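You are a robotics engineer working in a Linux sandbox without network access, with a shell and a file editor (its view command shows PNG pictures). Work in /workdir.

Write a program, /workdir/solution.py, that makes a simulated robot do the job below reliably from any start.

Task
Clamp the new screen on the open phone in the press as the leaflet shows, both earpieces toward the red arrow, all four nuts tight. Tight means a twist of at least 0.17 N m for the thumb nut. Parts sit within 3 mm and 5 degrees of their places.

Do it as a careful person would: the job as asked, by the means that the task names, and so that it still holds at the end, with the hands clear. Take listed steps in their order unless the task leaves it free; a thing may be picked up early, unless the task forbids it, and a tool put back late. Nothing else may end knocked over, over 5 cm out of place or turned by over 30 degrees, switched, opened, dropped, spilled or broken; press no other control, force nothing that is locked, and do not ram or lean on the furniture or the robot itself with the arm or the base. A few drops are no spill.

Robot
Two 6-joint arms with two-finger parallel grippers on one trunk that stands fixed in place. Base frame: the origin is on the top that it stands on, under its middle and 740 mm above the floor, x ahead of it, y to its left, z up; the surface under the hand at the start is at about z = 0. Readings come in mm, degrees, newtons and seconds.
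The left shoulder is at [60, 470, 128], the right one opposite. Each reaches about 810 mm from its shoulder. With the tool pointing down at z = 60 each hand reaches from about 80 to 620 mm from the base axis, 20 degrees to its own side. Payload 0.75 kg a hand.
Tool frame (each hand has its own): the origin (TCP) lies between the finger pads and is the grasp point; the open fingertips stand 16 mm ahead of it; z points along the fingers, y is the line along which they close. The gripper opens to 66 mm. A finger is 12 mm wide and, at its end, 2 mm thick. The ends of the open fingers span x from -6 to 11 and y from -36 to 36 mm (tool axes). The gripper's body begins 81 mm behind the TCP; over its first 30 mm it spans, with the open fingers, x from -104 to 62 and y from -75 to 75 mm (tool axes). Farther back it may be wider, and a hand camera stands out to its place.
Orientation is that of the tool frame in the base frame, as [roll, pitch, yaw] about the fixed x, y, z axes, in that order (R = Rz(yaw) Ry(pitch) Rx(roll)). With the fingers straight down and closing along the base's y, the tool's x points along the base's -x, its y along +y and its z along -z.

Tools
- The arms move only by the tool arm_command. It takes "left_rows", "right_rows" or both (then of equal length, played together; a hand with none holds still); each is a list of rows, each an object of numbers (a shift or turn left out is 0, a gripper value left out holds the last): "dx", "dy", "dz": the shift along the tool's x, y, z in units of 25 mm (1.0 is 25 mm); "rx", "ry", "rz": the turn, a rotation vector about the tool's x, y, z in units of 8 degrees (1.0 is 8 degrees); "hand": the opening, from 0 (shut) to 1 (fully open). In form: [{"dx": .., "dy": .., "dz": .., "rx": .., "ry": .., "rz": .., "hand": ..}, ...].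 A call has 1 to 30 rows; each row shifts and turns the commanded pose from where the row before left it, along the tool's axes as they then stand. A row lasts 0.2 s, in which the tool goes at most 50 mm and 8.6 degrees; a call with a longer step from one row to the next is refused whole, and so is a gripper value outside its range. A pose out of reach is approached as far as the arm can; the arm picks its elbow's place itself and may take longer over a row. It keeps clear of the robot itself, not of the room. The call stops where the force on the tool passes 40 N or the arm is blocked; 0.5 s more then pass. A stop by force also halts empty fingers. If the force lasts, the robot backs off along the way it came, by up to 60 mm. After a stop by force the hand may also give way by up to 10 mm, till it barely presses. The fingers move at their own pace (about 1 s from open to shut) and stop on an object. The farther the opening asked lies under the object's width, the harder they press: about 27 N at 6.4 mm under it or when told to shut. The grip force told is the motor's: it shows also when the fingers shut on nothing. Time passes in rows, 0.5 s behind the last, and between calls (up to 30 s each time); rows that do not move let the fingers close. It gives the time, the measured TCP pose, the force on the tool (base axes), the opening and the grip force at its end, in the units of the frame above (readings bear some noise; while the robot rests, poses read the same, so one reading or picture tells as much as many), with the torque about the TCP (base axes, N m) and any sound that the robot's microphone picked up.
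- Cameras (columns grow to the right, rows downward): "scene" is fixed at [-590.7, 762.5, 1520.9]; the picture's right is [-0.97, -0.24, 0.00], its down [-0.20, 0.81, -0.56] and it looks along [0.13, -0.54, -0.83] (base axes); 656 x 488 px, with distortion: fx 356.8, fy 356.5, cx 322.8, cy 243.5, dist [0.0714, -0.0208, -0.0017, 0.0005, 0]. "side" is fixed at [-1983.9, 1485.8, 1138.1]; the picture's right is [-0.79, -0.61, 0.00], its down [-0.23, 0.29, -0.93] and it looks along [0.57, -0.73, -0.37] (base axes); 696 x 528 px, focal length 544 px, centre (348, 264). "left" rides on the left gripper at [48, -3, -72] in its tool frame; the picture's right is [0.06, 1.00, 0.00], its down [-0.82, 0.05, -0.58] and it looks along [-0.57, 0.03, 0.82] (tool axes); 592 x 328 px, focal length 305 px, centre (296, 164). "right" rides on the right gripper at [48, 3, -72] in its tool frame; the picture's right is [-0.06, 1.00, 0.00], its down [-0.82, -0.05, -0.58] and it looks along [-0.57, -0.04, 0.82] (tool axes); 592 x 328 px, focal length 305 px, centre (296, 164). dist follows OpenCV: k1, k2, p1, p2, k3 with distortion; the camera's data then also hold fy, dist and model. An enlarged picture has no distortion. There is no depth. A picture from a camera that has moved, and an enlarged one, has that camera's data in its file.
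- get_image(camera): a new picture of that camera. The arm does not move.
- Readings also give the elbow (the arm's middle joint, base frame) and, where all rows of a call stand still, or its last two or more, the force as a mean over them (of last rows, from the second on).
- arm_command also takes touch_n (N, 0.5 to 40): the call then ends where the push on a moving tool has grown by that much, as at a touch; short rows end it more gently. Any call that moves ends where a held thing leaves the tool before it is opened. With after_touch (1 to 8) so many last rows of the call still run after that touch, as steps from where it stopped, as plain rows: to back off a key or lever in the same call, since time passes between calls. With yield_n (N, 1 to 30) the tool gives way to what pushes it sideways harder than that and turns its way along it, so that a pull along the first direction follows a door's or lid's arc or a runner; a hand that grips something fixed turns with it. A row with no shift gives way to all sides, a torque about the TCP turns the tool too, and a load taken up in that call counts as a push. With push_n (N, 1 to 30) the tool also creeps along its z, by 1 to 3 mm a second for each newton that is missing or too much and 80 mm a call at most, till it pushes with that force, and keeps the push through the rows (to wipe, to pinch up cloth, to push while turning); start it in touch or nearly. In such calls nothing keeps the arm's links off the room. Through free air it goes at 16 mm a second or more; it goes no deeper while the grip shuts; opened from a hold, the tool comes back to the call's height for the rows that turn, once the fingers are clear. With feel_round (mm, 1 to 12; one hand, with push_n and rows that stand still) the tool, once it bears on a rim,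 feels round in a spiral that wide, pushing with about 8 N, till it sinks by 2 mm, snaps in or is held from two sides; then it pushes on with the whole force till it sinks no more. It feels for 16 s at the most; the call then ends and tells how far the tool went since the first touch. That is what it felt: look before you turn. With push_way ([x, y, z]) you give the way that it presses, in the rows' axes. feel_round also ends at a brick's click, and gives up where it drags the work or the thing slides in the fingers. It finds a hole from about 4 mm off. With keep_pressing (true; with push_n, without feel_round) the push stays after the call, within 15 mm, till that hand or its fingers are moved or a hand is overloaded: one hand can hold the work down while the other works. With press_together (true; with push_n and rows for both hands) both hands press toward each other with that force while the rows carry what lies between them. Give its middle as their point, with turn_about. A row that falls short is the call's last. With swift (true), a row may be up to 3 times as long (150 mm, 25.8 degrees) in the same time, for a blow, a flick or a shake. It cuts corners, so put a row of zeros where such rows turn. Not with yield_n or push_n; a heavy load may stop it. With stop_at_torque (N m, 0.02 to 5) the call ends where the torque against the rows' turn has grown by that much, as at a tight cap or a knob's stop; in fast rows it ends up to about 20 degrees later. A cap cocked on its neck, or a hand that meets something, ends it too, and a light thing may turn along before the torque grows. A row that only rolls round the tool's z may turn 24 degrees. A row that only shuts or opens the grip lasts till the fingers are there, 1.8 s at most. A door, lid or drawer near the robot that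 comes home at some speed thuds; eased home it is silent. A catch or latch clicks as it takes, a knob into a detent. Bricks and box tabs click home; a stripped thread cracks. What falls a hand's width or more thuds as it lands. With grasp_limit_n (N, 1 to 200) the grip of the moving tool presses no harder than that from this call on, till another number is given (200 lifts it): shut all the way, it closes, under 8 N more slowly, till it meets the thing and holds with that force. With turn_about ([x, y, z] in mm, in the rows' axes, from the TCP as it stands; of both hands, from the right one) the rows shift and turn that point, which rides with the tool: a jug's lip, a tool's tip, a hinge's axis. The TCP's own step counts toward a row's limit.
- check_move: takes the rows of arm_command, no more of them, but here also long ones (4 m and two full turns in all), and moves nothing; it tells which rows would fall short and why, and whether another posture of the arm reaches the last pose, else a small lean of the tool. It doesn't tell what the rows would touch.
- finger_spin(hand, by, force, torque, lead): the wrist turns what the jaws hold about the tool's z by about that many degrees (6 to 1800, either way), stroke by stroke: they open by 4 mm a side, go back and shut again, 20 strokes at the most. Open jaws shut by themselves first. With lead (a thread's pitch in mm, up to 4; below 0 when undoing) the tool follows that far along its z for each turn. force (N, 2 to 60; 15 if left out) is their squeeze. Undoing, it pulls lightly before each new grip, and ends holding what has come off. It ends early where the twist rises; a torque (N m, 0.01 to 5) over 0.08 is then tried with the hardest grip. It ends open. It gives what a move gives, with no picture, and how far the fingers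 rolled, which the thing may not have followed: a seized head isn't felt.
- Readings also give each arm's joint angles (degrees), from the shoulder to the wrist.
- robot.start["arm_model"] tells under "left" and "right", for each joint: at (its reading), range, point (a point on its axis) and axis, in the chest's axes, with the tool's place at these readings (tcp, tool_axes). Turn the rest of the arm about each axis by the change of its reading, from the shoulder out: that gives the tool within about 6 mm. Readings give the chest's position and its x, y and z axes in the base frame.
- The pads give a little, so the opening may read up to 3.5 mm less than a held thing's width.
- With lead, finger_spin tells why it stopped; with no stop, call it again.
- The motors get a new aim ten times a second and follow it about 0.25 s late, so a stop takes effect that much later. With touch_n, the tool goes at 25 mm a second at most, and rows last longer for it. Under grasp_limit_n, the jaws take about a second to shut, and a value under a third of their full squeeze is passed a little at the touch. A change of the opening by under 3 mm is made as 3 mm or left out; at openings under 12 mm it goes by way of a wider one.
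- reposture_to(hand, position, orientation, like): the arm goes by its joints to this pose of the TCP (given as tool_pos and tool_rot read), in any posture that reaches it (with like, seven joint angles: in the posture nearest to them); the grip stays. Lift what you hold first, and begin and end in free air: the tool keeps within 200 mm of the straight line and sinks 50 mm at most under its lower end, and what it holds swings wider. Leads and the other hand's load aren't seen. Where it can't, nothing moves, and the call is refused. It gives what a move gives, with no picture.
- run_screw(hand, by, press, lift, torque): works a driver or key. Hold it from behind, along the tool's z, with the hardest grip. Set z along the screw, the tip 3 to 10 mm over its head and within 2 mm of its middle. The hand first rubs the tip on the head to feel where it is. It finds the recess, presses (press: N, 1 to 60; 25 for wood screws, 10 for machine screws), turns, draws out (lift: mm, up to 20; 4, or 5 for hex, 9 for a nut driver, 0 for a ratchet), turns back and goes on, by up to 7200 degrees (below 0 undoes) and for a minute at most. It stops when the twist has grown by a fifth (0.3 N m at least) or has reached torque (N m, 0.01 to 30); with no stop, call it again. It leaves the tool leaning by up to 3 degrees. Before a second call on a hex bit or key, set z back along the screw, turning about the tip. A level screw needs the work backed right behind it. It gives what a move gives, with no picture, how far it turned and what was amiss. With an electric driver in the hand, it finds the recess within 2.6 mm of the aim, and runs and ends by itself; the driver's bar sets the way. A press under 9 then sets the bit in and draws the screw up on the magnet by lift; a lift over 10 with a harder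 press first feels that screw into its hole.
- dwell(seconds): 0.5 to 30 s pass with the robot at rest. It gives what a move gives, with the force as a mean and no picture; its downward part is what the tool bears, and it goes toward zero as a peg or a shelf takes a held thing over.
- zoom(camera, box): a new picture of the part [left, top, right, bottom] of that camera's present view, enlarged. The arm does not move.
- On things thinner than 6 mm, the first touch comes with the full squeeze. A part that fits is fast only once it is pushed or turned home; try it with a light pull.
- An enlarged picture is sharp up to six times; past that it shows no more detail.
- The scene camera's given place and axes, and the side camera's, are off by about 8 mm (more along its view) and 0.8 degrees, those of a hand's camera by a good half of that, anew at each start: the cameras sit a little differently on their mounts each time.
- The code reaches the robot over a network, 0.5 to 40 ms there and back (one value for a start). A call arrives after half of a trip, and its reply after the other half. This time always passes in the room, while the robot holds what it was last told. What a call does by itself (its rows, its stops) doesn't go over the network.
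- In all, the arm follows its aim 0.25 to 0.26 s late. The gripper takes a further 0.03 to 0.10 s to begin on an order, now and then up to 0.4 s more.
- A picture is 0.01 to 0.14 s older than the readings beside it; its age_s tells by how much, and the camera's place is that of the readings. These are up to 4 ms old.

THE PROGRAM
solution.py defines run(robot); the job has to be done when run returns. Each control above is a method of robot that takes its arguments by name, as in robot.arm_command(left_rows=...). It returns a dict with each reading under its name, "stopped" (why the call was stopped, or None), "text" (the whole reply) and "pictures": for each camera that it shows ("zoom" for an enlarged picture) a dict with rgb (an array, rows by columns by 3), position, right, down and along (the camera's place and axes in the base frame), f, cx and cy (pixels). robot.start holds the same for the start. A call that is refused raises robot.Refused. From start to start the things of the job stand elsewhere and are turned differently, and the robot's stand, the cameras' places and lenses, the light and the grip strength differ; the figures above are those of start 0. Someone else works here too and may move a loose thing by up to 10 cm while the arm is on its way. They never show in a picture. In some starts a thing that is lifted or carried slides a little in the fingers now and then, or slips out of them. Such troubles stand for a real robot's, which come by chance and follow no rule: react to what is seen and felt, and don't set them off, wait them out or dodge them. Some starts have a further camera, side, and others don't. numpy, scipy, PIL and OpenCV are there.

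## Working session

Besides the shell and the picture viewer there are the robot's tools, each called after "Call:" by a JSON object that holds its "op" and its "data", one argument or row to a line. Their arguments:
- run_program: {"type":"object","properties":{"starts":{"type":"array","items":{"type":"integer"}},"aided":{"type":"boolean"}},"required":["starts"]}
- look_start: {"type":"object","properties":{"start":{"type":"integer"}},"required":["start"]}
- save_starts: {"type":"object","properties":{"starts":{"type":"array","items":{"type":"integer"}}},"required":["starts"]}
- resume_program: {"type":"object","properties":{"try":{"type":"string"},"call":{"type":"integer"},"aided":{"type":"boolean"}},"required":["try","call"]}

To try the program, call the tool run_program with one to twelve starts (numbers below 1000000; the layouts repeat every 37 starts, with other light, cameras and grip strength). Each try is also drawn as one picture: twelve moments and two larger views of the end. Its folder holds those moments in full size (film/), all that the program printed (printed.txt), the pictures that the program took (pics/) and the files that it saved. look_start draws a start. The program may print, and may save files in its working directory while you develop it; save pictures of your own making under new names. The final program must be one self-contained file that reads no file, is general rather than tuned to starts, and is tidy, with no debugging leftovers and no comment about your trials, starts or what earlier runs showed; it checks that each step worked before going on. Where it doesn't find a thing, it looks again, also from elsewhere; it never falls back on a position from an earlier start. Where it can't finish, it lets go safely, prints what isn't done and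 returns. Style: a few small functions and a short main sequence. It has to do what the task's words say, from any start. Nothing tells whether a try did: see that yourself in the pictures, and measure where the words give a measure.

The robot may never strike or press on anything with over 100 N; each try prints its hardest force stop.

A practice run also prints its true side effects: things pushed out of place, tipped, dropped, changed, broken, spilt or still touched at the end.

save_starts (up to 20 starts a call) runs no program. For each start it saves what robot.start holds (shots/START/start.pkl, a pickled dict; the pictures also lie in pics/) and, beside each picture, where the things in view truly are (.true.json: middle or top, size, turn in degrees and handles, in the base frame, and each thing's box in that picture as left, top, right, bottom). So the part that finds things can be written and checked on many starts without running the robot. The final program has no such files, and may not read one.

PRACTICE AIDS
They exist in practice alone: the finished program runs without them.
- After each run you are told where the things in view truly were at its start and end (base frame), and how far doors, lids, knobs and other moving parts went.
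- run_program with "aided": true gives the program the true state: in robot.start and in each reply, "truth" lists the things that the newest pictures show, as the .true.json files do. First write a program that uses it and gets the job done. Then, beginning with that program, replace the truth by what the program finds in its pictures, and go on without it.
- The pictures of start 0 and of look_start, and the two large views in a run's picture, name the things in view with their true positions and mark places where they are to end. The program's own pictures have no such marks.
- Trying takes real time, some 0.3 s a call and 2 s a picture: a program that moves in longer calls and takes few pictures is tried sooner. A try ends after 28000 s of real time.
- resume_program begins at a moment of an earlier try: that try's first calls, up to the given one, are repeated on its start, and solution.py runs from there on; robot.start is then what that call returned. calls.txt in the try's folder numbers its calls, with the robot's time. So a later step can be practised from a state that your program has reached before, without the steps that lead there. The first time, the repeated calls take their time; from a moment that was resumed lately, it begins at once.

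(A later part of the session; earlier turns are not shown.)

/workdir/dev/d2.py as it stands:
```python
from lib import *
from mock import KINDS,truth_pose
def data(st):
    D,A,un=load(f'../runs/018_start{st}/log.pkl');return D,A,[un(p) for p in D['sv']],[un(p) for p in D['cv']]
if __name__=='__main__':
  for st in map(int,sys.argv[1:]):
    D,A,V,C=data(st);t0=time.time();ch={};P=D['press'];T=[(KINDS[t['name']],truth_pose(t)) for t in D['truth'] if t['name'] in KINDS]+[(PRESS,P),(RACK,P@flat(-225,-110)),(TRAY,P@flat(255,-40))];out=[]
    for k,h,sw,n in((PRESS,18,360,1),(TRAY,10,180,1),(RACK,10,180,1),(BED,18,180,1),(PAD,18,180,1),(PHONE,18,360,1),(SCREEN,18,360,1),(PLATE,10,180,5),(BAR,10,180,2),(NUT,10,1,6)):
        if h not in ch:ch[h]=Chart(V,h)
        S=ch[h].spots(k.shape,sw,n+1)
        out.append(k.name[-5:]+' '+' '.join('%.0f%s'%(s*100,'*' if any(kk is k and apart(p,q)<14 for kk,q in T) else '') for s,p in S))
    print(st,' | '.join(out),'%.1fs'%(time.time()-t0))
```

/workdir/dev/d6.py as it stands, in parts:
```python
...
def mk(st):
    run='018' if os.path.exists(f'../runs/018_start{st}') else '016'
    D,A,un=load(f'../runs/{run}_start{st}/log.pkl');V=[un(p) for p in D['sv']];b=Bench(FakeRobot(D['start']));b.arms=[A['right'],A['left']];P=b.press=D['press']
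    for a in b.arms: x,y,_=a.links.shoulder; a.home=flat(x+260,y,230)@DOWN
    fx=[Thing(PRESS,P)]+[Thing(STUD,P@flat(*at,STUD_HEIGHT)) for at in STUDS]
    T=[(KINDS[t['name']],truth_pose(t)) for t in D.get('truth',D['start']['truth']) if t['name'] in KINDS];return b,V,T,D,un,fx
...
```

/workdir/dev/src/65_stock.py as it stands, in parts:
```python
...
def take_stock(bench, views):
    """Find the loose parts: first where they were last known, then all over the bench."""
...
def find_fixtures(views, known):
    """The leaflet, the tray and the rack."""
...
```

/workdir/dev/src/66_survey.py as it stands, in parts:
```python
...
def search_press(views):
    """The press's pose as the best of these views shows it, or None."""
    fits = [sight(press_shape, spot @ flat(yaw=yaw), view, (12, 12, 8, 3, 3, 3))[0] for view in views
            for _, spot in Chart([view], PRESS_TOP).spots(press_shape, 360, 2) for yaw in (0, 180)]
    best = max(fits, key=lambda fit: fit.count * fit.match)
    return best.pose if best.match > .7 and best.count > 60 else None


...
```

```bash
cd /workdir/runs; ls 019_start5; cat 019_start5/printed.txt | tail -5; cat 019_start5/out.txt | cut -c1-200 | tail; tail -3 019_start5/calls.txt | cut -c1-200; for s in 0 1 2 11 13 14 16 19; do echo "== $s"; grep -E "TROUBLE|ASIDE|STOP|SHORT|FINISHED|REFUSED" 019_start$s/out.txt | cut -c1-170 | head -14; done
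```

```text
calls.txt
film
film.png
out.txt
pics
printed.txt
solution.py
   candidate bed [217. 274.  22.] 0 1.18 0.63 True
   candidate bed [202. 151.  22.] 0 0.96 0.54 False
   candidate bed [279. 151.  22.] 0 0.79 0.44 False
   candidate bed [ 337. -293.   22.] 0 0.78 0.44 False
   candidate phone [183. 167.  22.] 0 1.67 0.81 False
   candidate phone [259. 164.  19.] 0 1.18 0.6 False
   candidate phone [259. 190.  19.] 0 0.86 0.45 False
   candidate phone [237. 165.  22.] 0 0.76 0.42 False
   candidate phone [215. 136.  22.] 0 0.66 0.35 False
   candidate phone [335. 164.  22.] 0 0.59 0.39 False
123 162.5 s arm_command
124 163.2 s arm_command
125 163.2 s get_image
== 0
TROUBLE the guide pin is no longer where it was 241.4
TROUBLE the pressure plate does not sit in its place 776.9
TROUBLE the thumb nut is no longer where it was 1111.2
TROUBLE the thumb nut is not where it was 1199.3
TROUBLE the thumb nut is not where it was 1289.3
TROUBLE the thumb nut is not where it was 1378.0
TROUBLE the thumb nut is not where it was 1469.1
ASIDE thumb nut right [ 412. -318.    7.] 0 1665.5
ASIDE thumb nut right [ 298. -461.    9.] 65 1760.0
ASIDE thumb nut right [ 334. -420.    7.] 179 1892.3
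TROUBLE the thumb nut cannot be gripped 1933.0
TROUBLE the thumb nut cannot be gripped 2034.0
TROUBLE the thumb nut cannot be gripped 2135.1
== 1
STOP stopped in row 3 (right hand): the force on the tool passed its limit at 40 N (the reading [259.2  48.3 119.3] 146.2
STOP stopped in row 4 (right hand): the force on the tool passed its limit at 40 N (the reading [460.31 -80.14 139.18] 201.8
TROUBLE the right arm was stopped on its way 202.6
STOP stopped in row 3 (right hand): the force on the tool passed its limit at 40 N (the reading [ 505.02 -139.82  124.04] 231.7
TROUBLE the right arm was stopped on its way 232.4
STOP stopped in row 4 (right hand): the force on the tool passed its limit at 40 N (the reading [450.37 -70.13 144.49] 339.4
TROUBLE the right arm was stopped on its way 340.2
STOP stopped in row 3 (right hand): the force on the tool passed its limit at 40 N (the reading [469.92 -89.04 139.59] 463.1
TROUBLE the right arm was stopped on its way 463.9
STOP stopped in row 4 (right hand): the force on the tool passed its limit at 40 N (the reading [474.25 -96.56 139.13] 588.9
TROUBLE the right arm was stopped on its way 589.7
STOP stopped in row 4 (right hand): the force on the tool passed its limit at 40 N (the reading [472.1  -91.94 140.07] 719.7
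TROUBLE the right arm was stopped on its way 720.5
STOP stopped in row 3 (right hand): the force on the tool passed its limit at 40 N (the reading [ 504.46 -136.31  119.98] 744.2
== 2
STOP stopped in row 3 (right hand): the force on the tool passed its limit at 40 N (the reading [374.88  -8.41 118.83] 324.0
TROUBLE the right arm was stopped on its way 324.7
STOP stopped in row 3 (right hand): the force on the tool passed its limit at 40 N (the reading [381.85  18.31  72.62] 445.0
TROUBLE the pressure plate does not sit in its place 834.9
TROUBLE the clamp bar does not go into its place 1066.6
TROUBLE the clamp bar does not go into its place 1319.0
TROUBLE the clamp bar does not go into its place 1569.7
TROUBLE the clamp bar does not go into its place 1803.0
TROUBLE the clamp bar does not go into its place 2036.7
TROUBLE the clamp bar does not go into its place 2290.5
TROUBLE the clamp bar does not go into its place 2521.3
TROUBLE the clamp bar does not go into its place 2763.0
== 11
SHORT right hand out of reach, approached as far as the arm can: row 4 (row 4: the arm would meet the robot's body; short by 13.0 mm and 0.0 degrees) | right joints allow
TROUBLE the right arm was stopped on its way 819.2
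ASIDE thumb nut right [ 180. -348.    8.] 0 864.6
TROUBLE the clamp bar cannot be gripped 959.3
TROUBLE the clamp bar cannot be gripped 1059.5
TROUBLE the clamp bar cannot be gripped 1162.3
TROUBLE the clamp bar cannot be gripped 1263.0
TROUBLE the clamp bar cannot be gripped 1365.1
TROUBLE the clamp bar cannot be gripped 1464.2
SHORT right hand out of reach, approached as far as the arm can: row 3 (row 3: the arm would meet the robot's body; short by 11.0 mm and 0.0 degrees) | right joints allow
TROUBLE the right arm was stopped on its way 1587.7
== 13
TROUBLE the guide pin is no longer where it was 186.6
TROUBLE the left hand does not get to its place 583.3
STOP stopped in row 1 (left hand): the force on the tool passed its limit at 40 N (the readings [368.18 -57.16  98.52] 700.0
TROUBLE the left arm was stopped on its way 700.7
TROUBLE the phone is no longer where it was 802.9
TROUBLE the phone is no longer where it was 888.0
STOP stopped in row 1 (left hand): the force on the tool passed its limit at 40 N (the readings [368.29 -57.37  97.85] 992.8
TROUBLE the left arm was stopped on its way 993.5
TROUBLE the phone does not go into its place 1129.7
STOP stopped in row 1 (left hand): the force on the tool passed its limit at 40 N (the readings [366.08 -58.76  98.12] 1246.2
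TROUBLE the left arm was stopped on its way 1247.0
TROUBLE the phone is no longer where it was 1350.2
== 14
TROUBLE the clamp bar does not go into its place 802.8
TROUBLE the clamp bar does not go into its place 1037.7
TROUBLE the fingers do not hold the clamp bar 1275.4
TROUBLE the thumb nut is not where it was 1417.0
TROUBLE the thumb nut does not sit in its place 1544.9
TROUBLE the thumb nut is not where it was 1645.9
TROUBLE the thumb nut is no longer where it was 1874.0
TROUBLE the fingers do not get down beside the thumb nut 1970.0
TROUBLE the thumb nut is no longer where it was 2056.2
TROUBLE the fingers do not get down beside the thumb nut 2151.9
TROUBLE the thumb nut is no longer where it was 2236.9
== 16
TROUBLE the pressure plate does not sit in its place 611.4
TROUBLE the clamp bar cannot be gripped 756.4
TROUBLE the clamp bar cannot be gripped 846.9
ASIDE thumb nut left [ 66. -78.   7.] 0 1337.0
STOP stopped in row 3 (right hand): the torque grew by the amount asked; the commanded pose is  [187.22 -43.54  81.91] 1576.5
STOP stopped in row 4 (right hand): the torque grew by the amount asked; the commanded pose is  [186.4  -46.13  81.11] 1592.8
STOP stopped in row 6 (right hand): the torque grew by the amount asked; the commanded pose is  [186.36 -48.74  80.9 ] 1610.1
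STOP stopped in row 7 (right hand): the torque grew by the amount asked; the commanded pose is  [181.87 -47.91  81.21] 1627.2
STOP stopped in row 7 (right hand): the torque grew by the amount asked; the commanded pose is  [182.38 -47.72  80.31] 1644.5
STOP stopped in row 7 (right hand): the torque grew by the amount asked; the commanded pose is  [183.09 -46.73  79.71] 1662.1
STOP stopped in row 7 (right hand): the torque grew by the amount asked; the commanded pose is  [182.58 -47.42  79.12] 1679.6
STOP stopped in row 6 (right hand): the torque grew by the amount asked; the commanded pose is  [183.08 -47.13  79.61] 1697.2
STOP stopped in row 7 (right hand): the torque grew by the amount asked; the commanded pose is  [182.09 -47.62  78.33] 1714.6
STOP stopped in row 10 (right hand): the torque grew by the amount asked; the commanded pose is [248.53  33.2   82.89] 1767.8
== 19
TROUBLE the pressure plate does not sit in its place 666.1
TROUBLE the thumb nut is no longer where it was 967.6
ASIDE thumb nut right [ 570. -339.    7.] 0 1259.2
STOP stopped in row 12 (right hand): the torque grew by the amount asked; the commanded pose is [323.04 -86.8   81.96] 1471.2
STOP stopped in row 12 (right hand): the torque grew by the amount asked; the commanded pose is [332.68 -77.59  84.2 ] 1491.9
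STOP stopped (right hand): the held thing left the tool; the commanded pose is now the measured [331.73 -75.9   84.2 ] 1492.7
STOP stopped in row 3 (right hand): the torque grew by the amount asked; the commanded pose is  [ 343.57 -104.76   82.7 ] 1510.9
STOP stopped in row 9 (right hand): the torque grew by the amount asked; the commanded pose is  [327.82 -89.95  80.55] 1533.4
STOP stopped in row 10 (right hand): the torque grew by the amount asked; the commanded pose is [329.8  -91.29  80.01] 1554.0
STOP stopped in row 11 (right hand): the torque grew by the amount asked; the commanded pose is [329.92 -91.26  77.95] 1587.7
STOP stopped in row 2 (right hand): the torque grew by the amount asked; the commanded pose is  [330.6  -91.68  78.23] 1610.2
STOP stopped in row 9 (right hand): the torque grew by the amount asked; the commanded pose is  [329.7  -91.26  78.16] 1627.9
STOP stopped in row 4 (right hand): the torque grew by the amount asked; the commanded pose is  [400.48 -21.51  85.88] 1706.4
STOP stopped in row 11 (right hand): the torque grew by the amount asked; the commanded pose is [396.61 -91.58  84.38] 1781.6
```

```bash
cd /workdir/dev; free -m; cat /sys/fs/cgroup/memory.max /sys/fs/cgroup/memory.events /sys/fs/cgroup/memory.peak 2>/dev/null; nproc; cat > f5.py <<'EOF'
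from d6 import *
import resource
m=lambda:resource.getrusage(0).ru_maxrss//1024
lib.log=lambda *a:None
b,V,T,D,un,fx=mk(5);print(m());search_press(V);print(m());fx+=find_fixtures(V,fx);print(m());b.fixtures+=fx;take_stock(b,V);print(m())
EOF
python3 f5.py; for s in 7 9 15; do tail -1 ../runs/019_start$s/out.txt; done
```

```text
               total        used        free      shared  buff/cache   available
Mem:            3984         344        3578          13         293        3639
Swap:              0           0           0
2
146
253
282
917
   candidate screen [ 451. -211.   17.] 0 0.91 0.59 False
   candidate screen [217.  82.  20.] 0 0.71 0.49 True
   candidate pad [169. 221.  22.] 0 0.41 0.27 True
```

```bash
cd /workdir/runs; grep -vE "candidate" 019_start1/out.txt | head -60 | cut -c1-210; grep -n -i "stop" 019_start1/calls.txt | head -3 | cut -c1-600
```

```text
STOP stopped in row 3 (right hand): the force on the tool passed its limit at 40 N (the reading [259.2  48.3 119.3] 146.2
sightings [9, 9] [True, True]
calibration [13.94 -1.89 -0.54  1.27  0.22 -0.42 -2.44 -0.73  1.85  0.83  2.76  2.99 -0.18 -0.09 -0.11 -0.1  -0.55 -0.7  -0.17 -0.13  1.28 -0.59  0.07 -2.62  1.32  6.08 -5.96  3.47 -0.22  0.1   0.01 -0.4   0.09
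  0.66] cost 34.16818950180894 157
sightings [9, 9] [True, True]
calibration [ 0.08  0.04  0.02  1.27  0.22 -0.41 -2.45 -0.75  1.83  0.83  2.74  2.98 -0.18 -0.09 -0.11 -0.1  -0.55 -0.74 -0.16 -0.13  1.29 -0.57  0.07 -2.63  1.32  6.07 -5.95  3.47 -0.22  0.1  -0.   -0.4   0.1 
  0.64] cost 33.91076222689904 157
sightings [9, 9] [True, True]
calibration [ 0.   -0.    0.    1.27  0.22 -0.41 -2.45 -0.75  1.83  0.83  2.74  2.98 -0.17 -0.09 -0.11 -0.1  -0.55 -0.74 -0.16 -0.13  1.29 -0.57  0.07 -2.63  1.32  6.07 -5.95  3.47 -0.22  0.1  -0.   -0.4   0.1 
  0.64] cost 33.91165795778437 157
  fixture leaflet [  11. -160.   -7.   -0.   -0. -180.] 0.64
  fixture tray [256. -39. -12.  -0.  -0.  -0.] 0.72
  fixture rack [-225. -111.   -4.   -0.   -0.    0.] 0.89
STOCK [('bed', 400, 384, 19, 0), ('hone', 327, 264, 18, 0), ('reen', 405, 265, 16, 0), ('pad', 483, 266, 18, 0), (' bar', 250, -328, 6, 0), (' bar', 215, -110, 5, 0), ('late', 355, -127, 3, 0), (' nut', 436, -3
PICK guide pin right 160.2
  refit guide pin [ 1.2 -0.7 -3.2 -0.3 -1.2  0. ] z 44.9 lean 1 0.84 0.84 43
  sits guide pin [-100.1 -116.4   -5.1   -0.3   -1.2    0.2]
  grip [ 1.  0. -6.  0. -0.  0.] 22.0 [ 37.  48.  51.   3.  81. -54.] [53. 46. 54.  3. 81. -8.]
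  refit guide pin [-0.9  0.7  2.9  0.2  0.9 -0. ] z 47.7 lean 0 0.85 0.81 90
   hover [0.48 0.5  0.89] lag [ 0.06  0.36 -0.84 -0.13  0.63 -0.19] bias [0. 0. 0. 0. 0. 0.]
   sink 15.4 [0.47 0.1  1.  ] [4.4, 2.1, 6.9]
   sink 7.7 [ 0.16 -0.1   0.61] [4.9, 2.0, 5.9]
   sink 0.0 [1.23 0.23 2.95] [-10.6, -8.9, 2.4]
  shut 8.6 [-0.34  0.09 -3.02] 29.7
STOP stopped in row 4 (right hand): the force on the tool passed its limit at 40 N (the reading [460.31 -80.14 139.18] 201.8
TROUBLE the right arm was stopped on its way 202.6
  hold [-0.3 -0.2 -0.2  0.2  0.8  0. ] 0.77 10 opening 8.6
  hold [-0.2 -0.2 -0.3  0.2  0.7  0. ] 0.77 10 opening 8.6
   hover [0.25 0.62 0.85] lag [ 0.   -0.17  0.15  0.07 -0.23 -0.11] bias [0. 0. 0. 0. 0. 0.]
   hover [ 0.5  -0.06  2.67] lag [ 0.01  0.02 -0.55 -0.11  0.53  0.05] bias [ 0.   -0.15  0.14  0.06 -0.21 -0.1 ]
   hover [-0.28 -0.3  -0.77] lag [-0.03  0.21 -0.25  0.06  0.28 -0.04] bias [ 0.01 -0.14 -0.14  0.01  0.05 -0.08]
   sink 4.6 [-0.14 -0.43 -1.43] [4.3, 2.8, 6.9]
   sink 0.0 [-0.35 -0.44 -1.17] [4.4, 1.6, 6.4]
  hold [ 0.4  0.1 -0.4 -0.1  2.2 -0. ] 0.67 10 opening 8.6
  hold [ 0.9  0.1 -1.2 -0.1  1.8 -0. ] 0.73 11 opening 8.6
  gate 10 True [ 0.28 -0.31  7.47]
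   sink 4.7 [-0.05 -0.53 -0.43] [3.7, 2.1, 6.4]
   sink 0.0 [-0.06 -0.53 -1.65] [7.9, 5.0, 10.3]
STOP stopped in row 3 (right hand): the force on the tool passed its limit at 40 N (the reading [ 505.02 -139.82  124.04] 231.7
TROUBLE the right arm was stopped on its way 232.4
STOCK [('bed', 400, 383, 19, 0), ('hone', 327, 264, 18, 1), ('reen', 404, 264, 16, 0), ('pad', 483, 265, 19, 0), (' bar', 250, -328, 6, 0), ('late', 355, -127, 4, 0), (' nut', 248, -100, 18, 0), (' nut', 492, 6
PICK guide pin right 281.6
  refit guide pin [ 0.3 -0.5 -0.9  0.  -0.5 -0. ] z 47.1 lean 0 0.83 0.83 44
  sits guide pin [-100.2 -116.2   -2.9    0.    -0.5    0.2]
  grip [ 1.  0. -6.  0. -0.  0.] 22.0 [ 37.  48.  50.   3.  83. -54.] [53. 46. 54.  3. 81. -8.]
  refit guide pin [-0.2  0.1  0.9 -0.1  0.  -0. ] z 48.0 lean 0 0.87 0.81 92
   hover [-0.03  0.42  1.01] lag [ 0.04  0.12 -0.42 -0.    0.36  0.06] bias [0. 0. 0. 0. 0. 0.]
   sink 15.3 [ 0.76 -0.27  1.76] [-0.8, -0.2, 4.5]
   sink 7.7 [ 0.16 -0.97  0.81] [4.7, 2.6, 5.7]
   sink 0.0 [ 1.33 -0.45  1.46] [2.2, 0.7, 4.5]
  shut 8.6 [-1.24  0.44 -1.18] 30.1
STOP stopped in row 4 (right hand): the force on the tool passed its limit at 40 N (the reading [450.37 -70.13 144.49] 339.4
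TROUBLE the right arm was stopped on its way 340.2
  hold [ 0.1 -0.2 -0.2  0.3  0.7 -0. ] 0.87 13 opening 8.6
  hold [ 0.2 -0.2 -0.4  0.3  0.7 -0. ] 0.87 13 opening 8.6
   hover [0.41 0.2  2.21] lag [-0.09 -0.03 -0.37  0.19  0.32 -0.31] bias [0. 0. 0. 0. 0. 0.]
   hover [ 0.14 -0.16  0.78] lag [ 0.07 -0.21  0.25 -0.22 -0.18 -0.11] bias [-0.08 -0.03 -0.33  0.17  0.29 -0.28]
   sink 3.9 [ 0.26 -0.1   0.94] [5.3, 4.4, 6.3]
   sink 0.0 [ 0.05 -0.01 -0.63] [6.4, 3.9, 6.5]
  hold [-0.8 -0.4  0.1  0.2 -1.  -0.6] 0 0 opening 8.6
```

View /workdir/runs/019_start1/film.png

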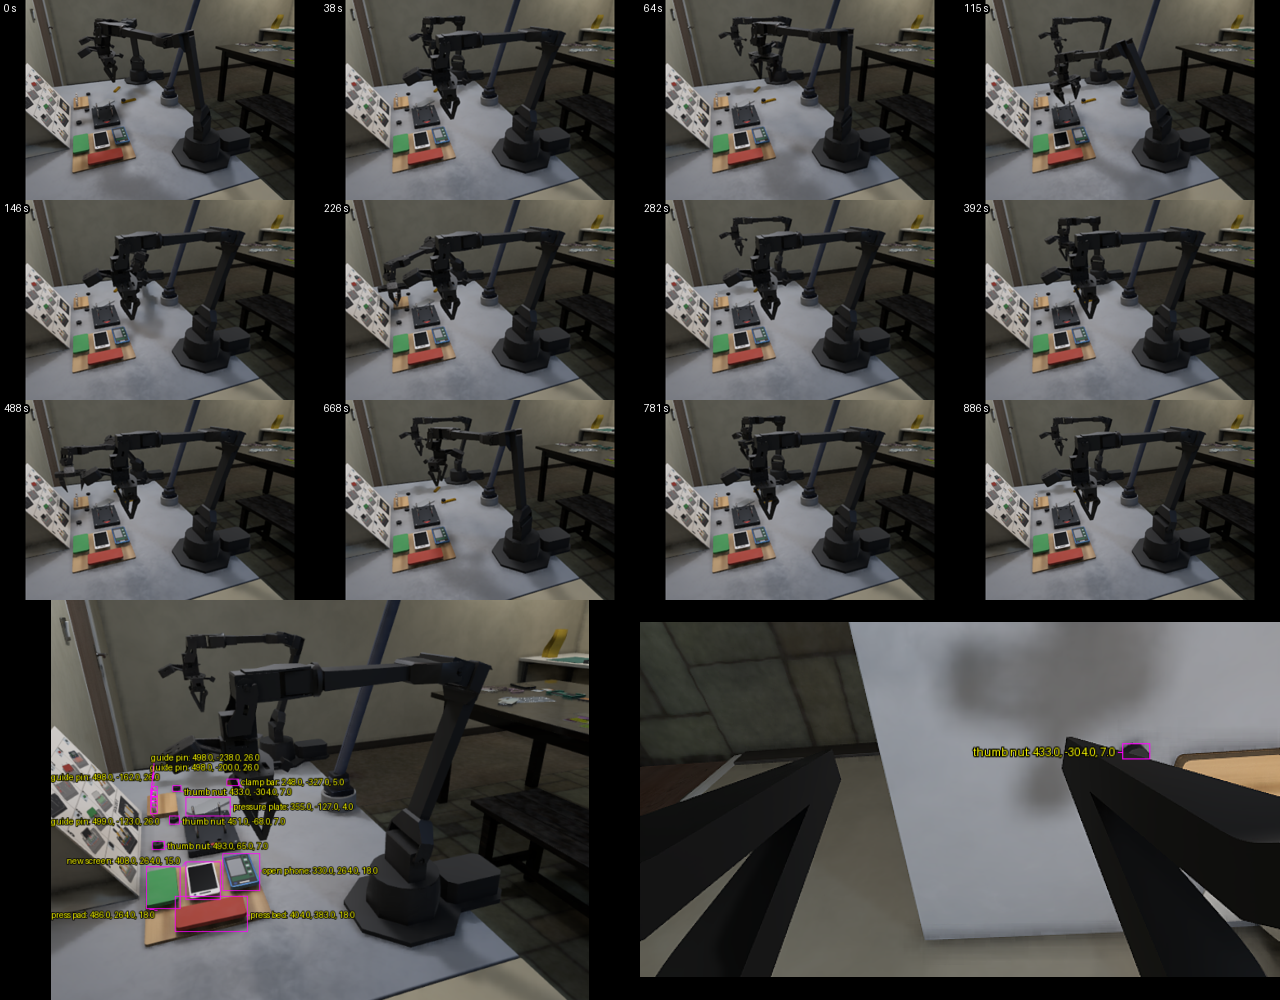

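```bash
cd /workdir/runs; grep -vE "candidate" 019_start19/out.txt | awk '/PICK thumb nut/{f=1} f' | grep -vE "sink|STOCK" | cut -c1-150 | sed -n '1,150p'
```

```text
PICK thumb nut right 852.8
  refit thumb nut [ 0.3  0.5 -0.3  0.1 -0.1  2.4] z 14.0 lean 0 1.0 1.0 64
  sits thumb nut [-140.8  -78.5  -67.8    0.1   -0.1  -10.2]
  grip [-0. -0.  6.  0. -0. 45.] 37.0 [ 61.   5. 127.  -3.  46.  11.] [49. 33. 69. -3. 77.  5.]
  refit thumb nut [ 0.2  0.   0.3  0.2 -0.3  0.2] z 14.3 lean 0 0.99 0.98 127
   hover [-1.26 -1.04 -1.04] lag [ 0.15  0.1   0.12 -0.1   0.16  0.03] bias [-0.11 -0.23 -0.46  0.03  0.22 -0.21]
   hover [ 0.19 -0.14 -0.76] lag [-0.07  0.07  0.1   0.06 -0.22 -0.1 ] bias [ 0.03 -0.14 -0.35 -0.06  0.36 -0.18]
  shut 23.9 [-0.45  0.35 -0.08] 33.0
  hold [-0.2 -0.1  0.4  0.2  0.2 -0.1] 0.98 47 opening 23.9
   hover [0.85 0.08 1.05] lag [-0.02 -0.02 -0.16 -0.11  0.05 -0.11] bias [ 0.03 -0.18 -0.27 -0.06  0.24 -0.18]
   hover [-0.06  0.23 -1.08] lag [-0.06  0.12  0.01  0.2  -0.08  0.19] bias [ 0.01 -0.2  -0.42 -0.16  0.28 -0.28]
  hold [-0.1  0.   0.2 -0.2 -0.4 -0.1] 0.94 44 opening 23.9
  gate 2.6 True [-0.08  0.1   0.09]
   turn 160 True q6 165 tq 0.0 op 23.9 [ 0.  -0.2  0.5] [5.9, 6.9, 10.8] 891.9
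  refit thumb nut [ 0.  -0.1  0.2  0.1 -0.2  0.1] z 81.5 lean 0 0.89 0.89 57
  sits thumb nut [ 0.  -0.1 -0.3  0.1 -0.2  5.7]
DONE thumb nut 896.9
SCREW right [397.5 -92.8  81.5] False 896.9
  refit thumb nut [ 0.1 -0.   0.2 -0.1  0.1  0. ] z 81.7 lean 0 0.81 0.81 52
  nut [-0.15 -0.03 11.31] yaw 20.7 ray [-37. -27. 100.]
   hover [-0.37 -0.3  -0.4 ] lag [-0.07 -0.11  0.27  0.19 -0.2   0.15] bias [ 0.01 -0.15 -0.32 -0.16  0.18 -0.28]
   turn 300 True q6 164 tq 0.01 op 22.1 [-1.1  0.4  0.7] [1.5, 2.1, 0.0] 915.0
   hover [-0.07  0.01 -0.51] lag [-0.1   0.04  0.03  0.27 -0.04  0.15] bias [ 0.01 -0.15 -0.32 -0.16  0.18 -0.28]
   turn 300 True q6 165 tq 0.09 op 23.1 [-0.2  0.1 -1.2] [-5.2, -6.3, -2.4] 927.6
   hover [-0.38  0.19  0.3 ] lag [ 0.05 -0.03 -0.   -0.01  0.04  0.2 ] bias [ 0.01 -0.15 -0.32 -0.16  0.18 -0.28]
   turn 300 True q6 164 tq 0.02 op 23.9 [ 0.6  0.9 -0.6] [6.8, 6.0, 0.6] 940.0
   hover [-0.09 -0.29 -0.6 ] lag [-0.04  0.13 -0.11  0.06  0.2   0.08] bias [ 0.01 -0.15 -0.32 -0.16  0.18 -0.28]
   turn 300 True q6 164 tq 0.02 op 22.1 [ 0.9 -0.4 -0.7] [-10.5, -13.6, -6.0] 952.1
SCREWED None -161.0 165.0
  refit thumb nut [ 0.3 -0.  -0.1 -0.1 -0.1  5.2] z 78.2 lean 0 0.86 0.86 55
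  nut [0.06 0.34 7.84] yaw 25.8 ray [ 20.  41. 134.]
PICK thumb nut right 957.1
  refit thumb nut [ 0.3  0.7 -0.9  0.2  0.2 -8.8] z 13.7 lean 0 1.0 1.0 64
  sits thumb nut [ -80.4 -186.2  -68.1    0.1    0.2    3.3]
  grip [-0. -0.  6.  0. -0. 75.] 37.0 [ 57.  -2. 137.  -2.  44.  -6.] [55. 24. 83. -3. 71. 11.]
  refit thumb nut [ 0.   0.  -0.  -0.  -0.  -0.5] z 13.7 lean 0 0.5 0.0 64
TROUBLE the thumb nut is no longer where it was 967.6
PICK thumb nut right 1012.5
  refit thumb nut [-0.3  0.1  0.5  0.1  0.2 -1.6] z 13.9 lean 0 0.88 0.88 56
  sits thumb nut [ 102.6 -202.4  -67.9    0.1    0.2   12. ]
  grip [-0. -0.  6.  0. -0. 45.] 37.0 [ 27.  12. 117.  -3.  50. -14.] [55. 24. 83. -3. 71. 11.]
  refit thumb nut [-0.   0.   0.4  0.1 -0.3 -0.1] z 14.3 lean 0 0.94 0.88 120
   hover [ 0.8  -0.02  1.92] lag [-0.08 -0.2  -0.16  0.05  0.19 -0.08] bias [0. 0. 0. 0. 0. 0.]
   hover [ 0.29  0.33 -0.18] lag [ 0.09  0.08 -0.07 -0.14 -0.01 -0.18] bias [-0.07 -0.18 -0.14  0.04  0.17 -0.07]
  shut 23.9 [-0.79  0.59 -0.06] 33.3
  hold [ 0.1 -0.1  0.4  0.2  0.1 -0.7] 0.98 47 opening 23.9
   hover [ 0.38  0.36 -0.  ] lag [ 0.09 -0.01  0.02 -0.22 -0.16 -0.18] bias [-0.07 -0.15 -0.2   0.04  0.18 -0.07]
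   hover [-0.38 -0.06 -0.19] lag [-0.1   0.16 -0.21  0.29  0.33 -0.05] bias [ 0.01 -0.16 -0.18 -0.16  0.04 -0.23]
  hold [ 0. -0.  0.  0.  0. -0.] 0.83 40 opening 23.9
  gate 2.6 True [-0.07  0.23  0.18]
   turn 152 True q6 164 tq 0.03 op 23.9 [ 0.1 -0.3  0.4] [-3.7, -6.4, 5.5] 1082.6
  refit thumb nut [-0.1 -0.4 -0.2  0.3  0.1  0.7] z 81.3 lean 0 0.97 0.97 62
  sits thumb nut [ 0.  -0.4 -0.5  0.3  0.1 13.3]
DONE thumb nut 1087.7
SCREW right [331.9 -92.5  81.3] False 1087.7
  refit thumb nut [-0.1 -0.3  0.5 -0.2 -0.  -0.3] z 81.8 lean 0 0.89 0.89 57
  nut [-0.02  0.27 11.35] yaw 28.0 ray [-35. -33.  98.]
   hover [-0.1   0.49  0.71] lag [ 0.02  0.08 -0.27  0.07  0.28  0.14] bias [ 0.01 -0.03 -0.26 -0.16  0.17 -0.23]
   turn 302 True q6 164 tq 0.01 op 22.1 [-0.7  0.1 -0.3] [0.5, 0.4, 0.7] 1105.7
   hover [-0.2  -0.27  1.09] lag [-0.14 -0.27  0.23  0.35 -0.18 -0.32] bias [ 0.01 -0.03 -0.26 -0.16  0.17 -0.23]
   turn 299 True q6 164 tq 0.05 op 22.4 [-0.6  0.7 -1. ] [3.4, 6.5, -3.7] 1118.0
   hover [0.1  0.11 0.84] lag [-0.11 -0.19  0.14  0.26 -0.21 -0.31] bias [ 0.01 -0.03 -0.26 -0.16  0.17 -0.23]
   turn 300 True q6 164 tq -0.01 op 23.9 [-0.   0.1 -0.4] [8.3, 13.8, 5.8] 1130.6
   hover [-0.02  0.1   0.9 ] lag [-0.03 -0.1  -0.02  0.1   0.03 -0.05] bias [ 0.01 -0.03 -0.26 -0.16  0.17 -0.23]
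   turn 300 True q6 164 tq 0.08 op 22.1 [ 1.4 -0.4 -1. ] [-7.8, -10.6, -5.1] 1142.9
SCREWED None -161.0 165.0
  refit thumb nut [ 0.2 -0.1 -0.2 -0.1 -0.1  5.2] z 78.3 lean 0 0.83 0.83 53
  nut [0.11 0.17 7.86] yaw 2.6 ray [ 19.  45. 134.]
PICK thumb nut right 1148.4
  refit thumb nut [  0.   -0.1  -0.2   0.1  -0.2 -11.1] z 14.0 lean 0 1.0 1.0 64
  sits thumb nut [ -45.7 -309.4  -67.8    0.1   -0.2    3.3]
  grip [-0. -0.  6.  0. -0. 75.] 37.0 [ 50.  -9. 144.  -3.  43. -13.] [ 60.  38.  60.  -3.  81. -14.]
  refit thumb nut [-0.2 -0.2  0.2  0.2  0.2 -0.5] z 14.2 lean 0 0.98 0.98 126
   hover [ 0.03 -0.85  0.15] lag [-0.27 -0.19  0.15  0.17 -0.03 -0.25] bias [ 0.01 -0.03 -0.26 -0.16  0.17 -0.23]
  shut 22.1 [-0.38  0.74 -0.25] 33.1
  hold [-2.   0.   0.1 -0.3  0.2  8.1] 0.95 42 opening 22.1
   hover [-0.44  0.76  0.56] lag [ 0.09 -0.14  0.14 -0.01 -0.24 -0.  ] bias [ 0.01 -0.19 -0.14 -0.16  0.02 -0.23]
   hover [ 0.18 -0.26  0.07] lag [-0.    0.12 -0.23 -0.07  0.28 -0.01] bias [ 0.09 -0.32 -0.01 -0.17 -0.2  -0.24]
  hold [ 0.7  0.   0.1 -0.1 -0.3  0.2] 0.75 33 opening 22.1
  gate 2.6 True [ 0.06 -0.42  0.08]
   turn 186 True q6 164 tq 0.06 op 22.1 [ 0.2 -0.1 -0.3] [-7.5, -15.5, 0.0] 1185.3
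  refit thumb nut [-0.   0.3  0.2  0.4  0.1  0. ] z 81.6 lean 0 0.89 0.89 57
  sits thumb nut [-0.   0.3 -0.2  0.3  0.1  8.4]
DONE thumb nut 1190.3
SCREW right [332.2 -15.9  81.6] False 1190.3
  refit thumb nut [ 0.   0.5 -0.2 -0.5  0.2 -0.3] z 81.4 lean 1 0.88 0.88 56
  nut [-0.09 -0.5  10.95] yaw 23.1 ray [-19. -41. 100.]
   hover [-0.04 -0.53  0.64] lag [-0.1  -0.12  0.1   0.21  0.04  0.13] bias [ 0.09 -0.22 -0.05 -0.17 -0.12 -0.24]
   turn 322 True q6 165 tq 0.05 op 22.1 [-0.7 -0.3 -1. ] [-2.8, -3.1, 0.4] 1209.1
   hover [ 0.85 -0.34  2.42] lag [-0.12 -0.07 -0.35  0.04  0.39  0.02] bias [ 0.09 -0.22 -0.05 -0.17 -0.12 -0.24]
   hover [-0.63  0.04 -1.89] lag [ 0.1   0.22 -0.04 -0.11  0.08  0.29] bias [-0.02 -0.28 -0.36 -0.13  0.24 -0.22]
   hover [ 0.17 -0.22 -0.72] lag [-0.15  0.1  -0.04  0.33  0.06 -0.04] bias [ 0.03 -0.17 -0.38 -0.18  0.28 -0.08]
   turn 300 True q6 164 tq -0.01 op 22.9 [-0.3 -0.   0.1] [-6.4, -13.1, -4.4] 1226.5
   hover [-0.33 -0.13 -0.89] lag [-0.07 -0.12  0.38  0.25 -0.35 -0.2 ] bias [ 0.03 -0.17 -0.38 -0.18  0.28 -0.08]
   turn 299 True q6 164 tq -0.06 op 23.9 [-0.1  0.4  1.1] [3.7, 7.5, -0.5] 1238.6
   hover [-0.04 -0.42 -1.6 ] lag [-0.14 -0.02  0.35  0.31 -0.31 -0.22] bias [ 0.03 -0.17 -0.38 -0.18  0.28 -0.08]
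   hover [ 0.45 -0.15  1.03] lag [-0.01  0.   -0.2  -0.12  0.21 -0.04] bias [-0.09 -0.19 -0.07  0.1  -0.   -0.27]
   turn 300 True q6 164 tq 0.07 op 22.1 [-0.7 -0.7 -2.4] [1.1, 0.8, 0.7] 1254.0
SCREWED None -161.0 165.0
  refit thumb nut [-0.2 -0.4  0.3 -0.2  0.2  6.8] z 78.2 lean 0 0.86 0.86 55
  nut [ 0.07 -0.43  7.83] yaw 8.4 ray [ 12.  43. 134.]
ASIDE thumb nut right [ 570. -339.    7.] 0 1259.2
   rooms [ 4.43 17.   17.   17.  ]
  refit thumb nut [ 0.4 -0.9  0.  -0.2 -0.2  1.5] z 14.3 lean 0 0.92 0.92 59
  grip [  -1.   -3.    6.    7.    6. -105.] 37.0 to [ 391. -303.   14.    0.    0.  135.]
  refit thumb nut [-0.   0.  -0.3  0.2  0.1 -0.2] z 14.0 lean 0 0.93 0.92 119
   hover [ 0.3  -0.22  0.77] lag [-0.01 -0.1   0.02 -0.07 -0.06 -0.16] bias [-0.09 -0.19 -0.07  0.1  -0.   -0.27]
  shut 22.9 [ 0.34  0.25 -0.78] 33.1
  hold [ 0.  -0.   0.  -0.2 -0.  -0.8] 0.98 42 opening 22.9
   hover [0.06 0.3  0.34] lag [ 0.24  0.09 -0.21 -0.38  0.27  0.16] bias [-0.09 -0.27  0.06  0.1  -0.19 -0.27]
PICK thumb nut right 1299.7
  refit thumb nut [-0.3  0.3  0.2  0.   0.2  0.6] z 14.3 lean 0 0.97 0.97 62
  sits thumb nut [-198.3  207.5  -67.5   -0.4    0.     0.2]
  grip [   0.    0.    6.   -0.   -0. -105.] 37.0 [ 28.  14. 113.  -3.  50.  -2.] [55. 49. 39. -3. 90. 10.]
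  refit thumb nut [ 0.1 -0.1 -0.2 -0.1 -0.2  0. ] z 14.1 lean 0 0.98 0.97 125
   hover [ 0.39 -0.3   1.12] lag [-0.1  -0.16 -0.02  0.07  0.06 -0.03] bias [-0.09 -0.13 -0.04  0.1  -0.04 -0.27]
  shut 22.1 [-0.47  0.36 -0.68] 33.2
  hold [-1.1 -0.2  0.1  0.2  0.2 -7.3] 0.98 42 opening 22.1
   hover [-0.06  0.07  1.14] lag [ 0.08 -0.1  -0.03 -0.19  0.05 -0.06] bias [-0.09 -0.2  -0.03  0.1  -0.05 -0.27]
  hold [-0.   0.   0.  -0.  -0.7 -0.6] 0.98 43 opening 22.1
  gate 2.6 True [-0.27  0.29 -0.08]
   turn 147 True q6 164 tq 0.02 op 22.1 [ 0.3  0.5 -0.2] [7.6, 9.8, 9.7] 1330.9
  refit thumb nut [-0.  -0.4  0.4 -0.3 -0.  -0.4] z 81.6 lean 0 0.84 0.84 54
  sits thumb nut [ -0.1  -0.4  -0.2  -0.3   0.  -11.7]
DONE thumb nut 1335.9
SCREW right [397.8 -16.2  81.6] False 1335.9
  refit thumb nut [-0.1 -0.4  0.3  0.3  0.  -0.2] z 81.9 lean 0 0.77 0.77 49
  nut [-0.11 -0.45 11.5 ] yaw 3.2 ray [-31. -32. 103.]
   hover [ 0.46 -0.07  3.28] lag [ 0.05  0.09 -0.79 -0.27  0.69 -0.04] bias [-0.09 -0.13 -0.07  0.1  -0.05 -0.27]
   hover [-0.12  0.45 -1.83] lag [-0.04  0.07  0.22  0.23 -0.31  0.01] bias [-0.04 -0.05 -0.7  -0.14  0.57 -0.31]
   hover [-0.53  0.14 -0.6 ] lag [ 0.06 -0.37  0.8  -0.03 -0.63  0.03] bias [-0.06 -0.02 -0.59 -0.03  0.41 -0.3 ]
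   turn 307 True q6 164 tq 0.01 op 22.4 [0.2 0.1 3.2] [5.5, 7.3, 1.6] 1359.2
   hover [-0.53  0.16  0.5 ] lag [-0.01 -0.16  0.2   0.17 -0.11  0.21] bias [-0.06 -0.02 -0.59 -0.03  0.41 -0.3 ]
   turn 301 True q6 165 tq 0.05 op 23.9 [-0.  -0.1 -2.7] [-7.0, -9.9, -5.4] 1371.6
   hover [ 0.56 -0.35 -0.47] lag [-0.06 -0.04  0.17 -0.02 -0.17 -0.1 ] bias [-0.06 -0.02 -0.59 -0.03  0.41 -0.3 ]
   turn 299 True q6 164 tq 0.06 op 22.1 [-0.2  0.3 -0.8] [-3.5, -7.9, -1.5] 1384.0
   hover [0.07 0.43 1.56] lag [ 0.08 -0.04 -0.23 -0.18  0.12 -0.15] bias [-0.06 -0.02 -0.59 -0.03  0.41 -0.3 ]
   hover [ 0.76 -0.45 -0.68] lag [-0.12 -0.15  0.41  0.1  -0.39  0.06] bias [ 0.01 -0.05 -0.7  -0.19  0.52 -0.44]
   turn 300 True q6 164 tq -0.02 op 23.4 [0.4 0.3 0.6] [9.5, 12.7, 1.9] 1398.9
SCREWED None -161.0 165.0
  refit thumb nut [ 0.6  0.2 -0.2  0.3 -0.4  4.7] z 78.4 lean 0 0.8 0.8 51
  nut [-0.21 -0.59  7.99] yaw 0.5 ray [ 17.  42. 119.]
SCREW right [331.9 -92.5  78.3] True 1404.0
  refit thumb nut [ 0.3 -0.1 -0.   0.1 -0.2  0.1] z 78.2 lean 0 0.92 0.92 59
  nut [0.12 0.31 7.82] yaw 2.7 ray [-35. -34.  96.]
   hover [-0.52 -0.17 -1.89] lag [-0.06  0.08  0.25  0.25 -0.25  0.42] bias [ 0.01 -0.05 -0.7  -0.19  0.52 -0.44]
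   hover [-0.32 -0.32  0.43] lag [ 0.04 -0.25  0.32 -0.07 -0.28 -0.28] bias [-0.04  0.02 -0.48  0.04  0.3  -0.07]
   turn 5 True q6 -137 tq 0.08 op 22.6 [ 0.7 -0.9 -0.4] [-2.6, -4.3, 0.2] 1422.3
   turn 5 True q6 -132 tq 0.01 op 22.6 [ 0.8 -1.  -0.4] [7.3, 7.1, 0.2] 1423.0
   turn 5 True q6 -127 tq 0.08 op 22.6 [ 0.8 -0.9 -0.5] [-0.8, -1.2, 0.7] 1423.8
```

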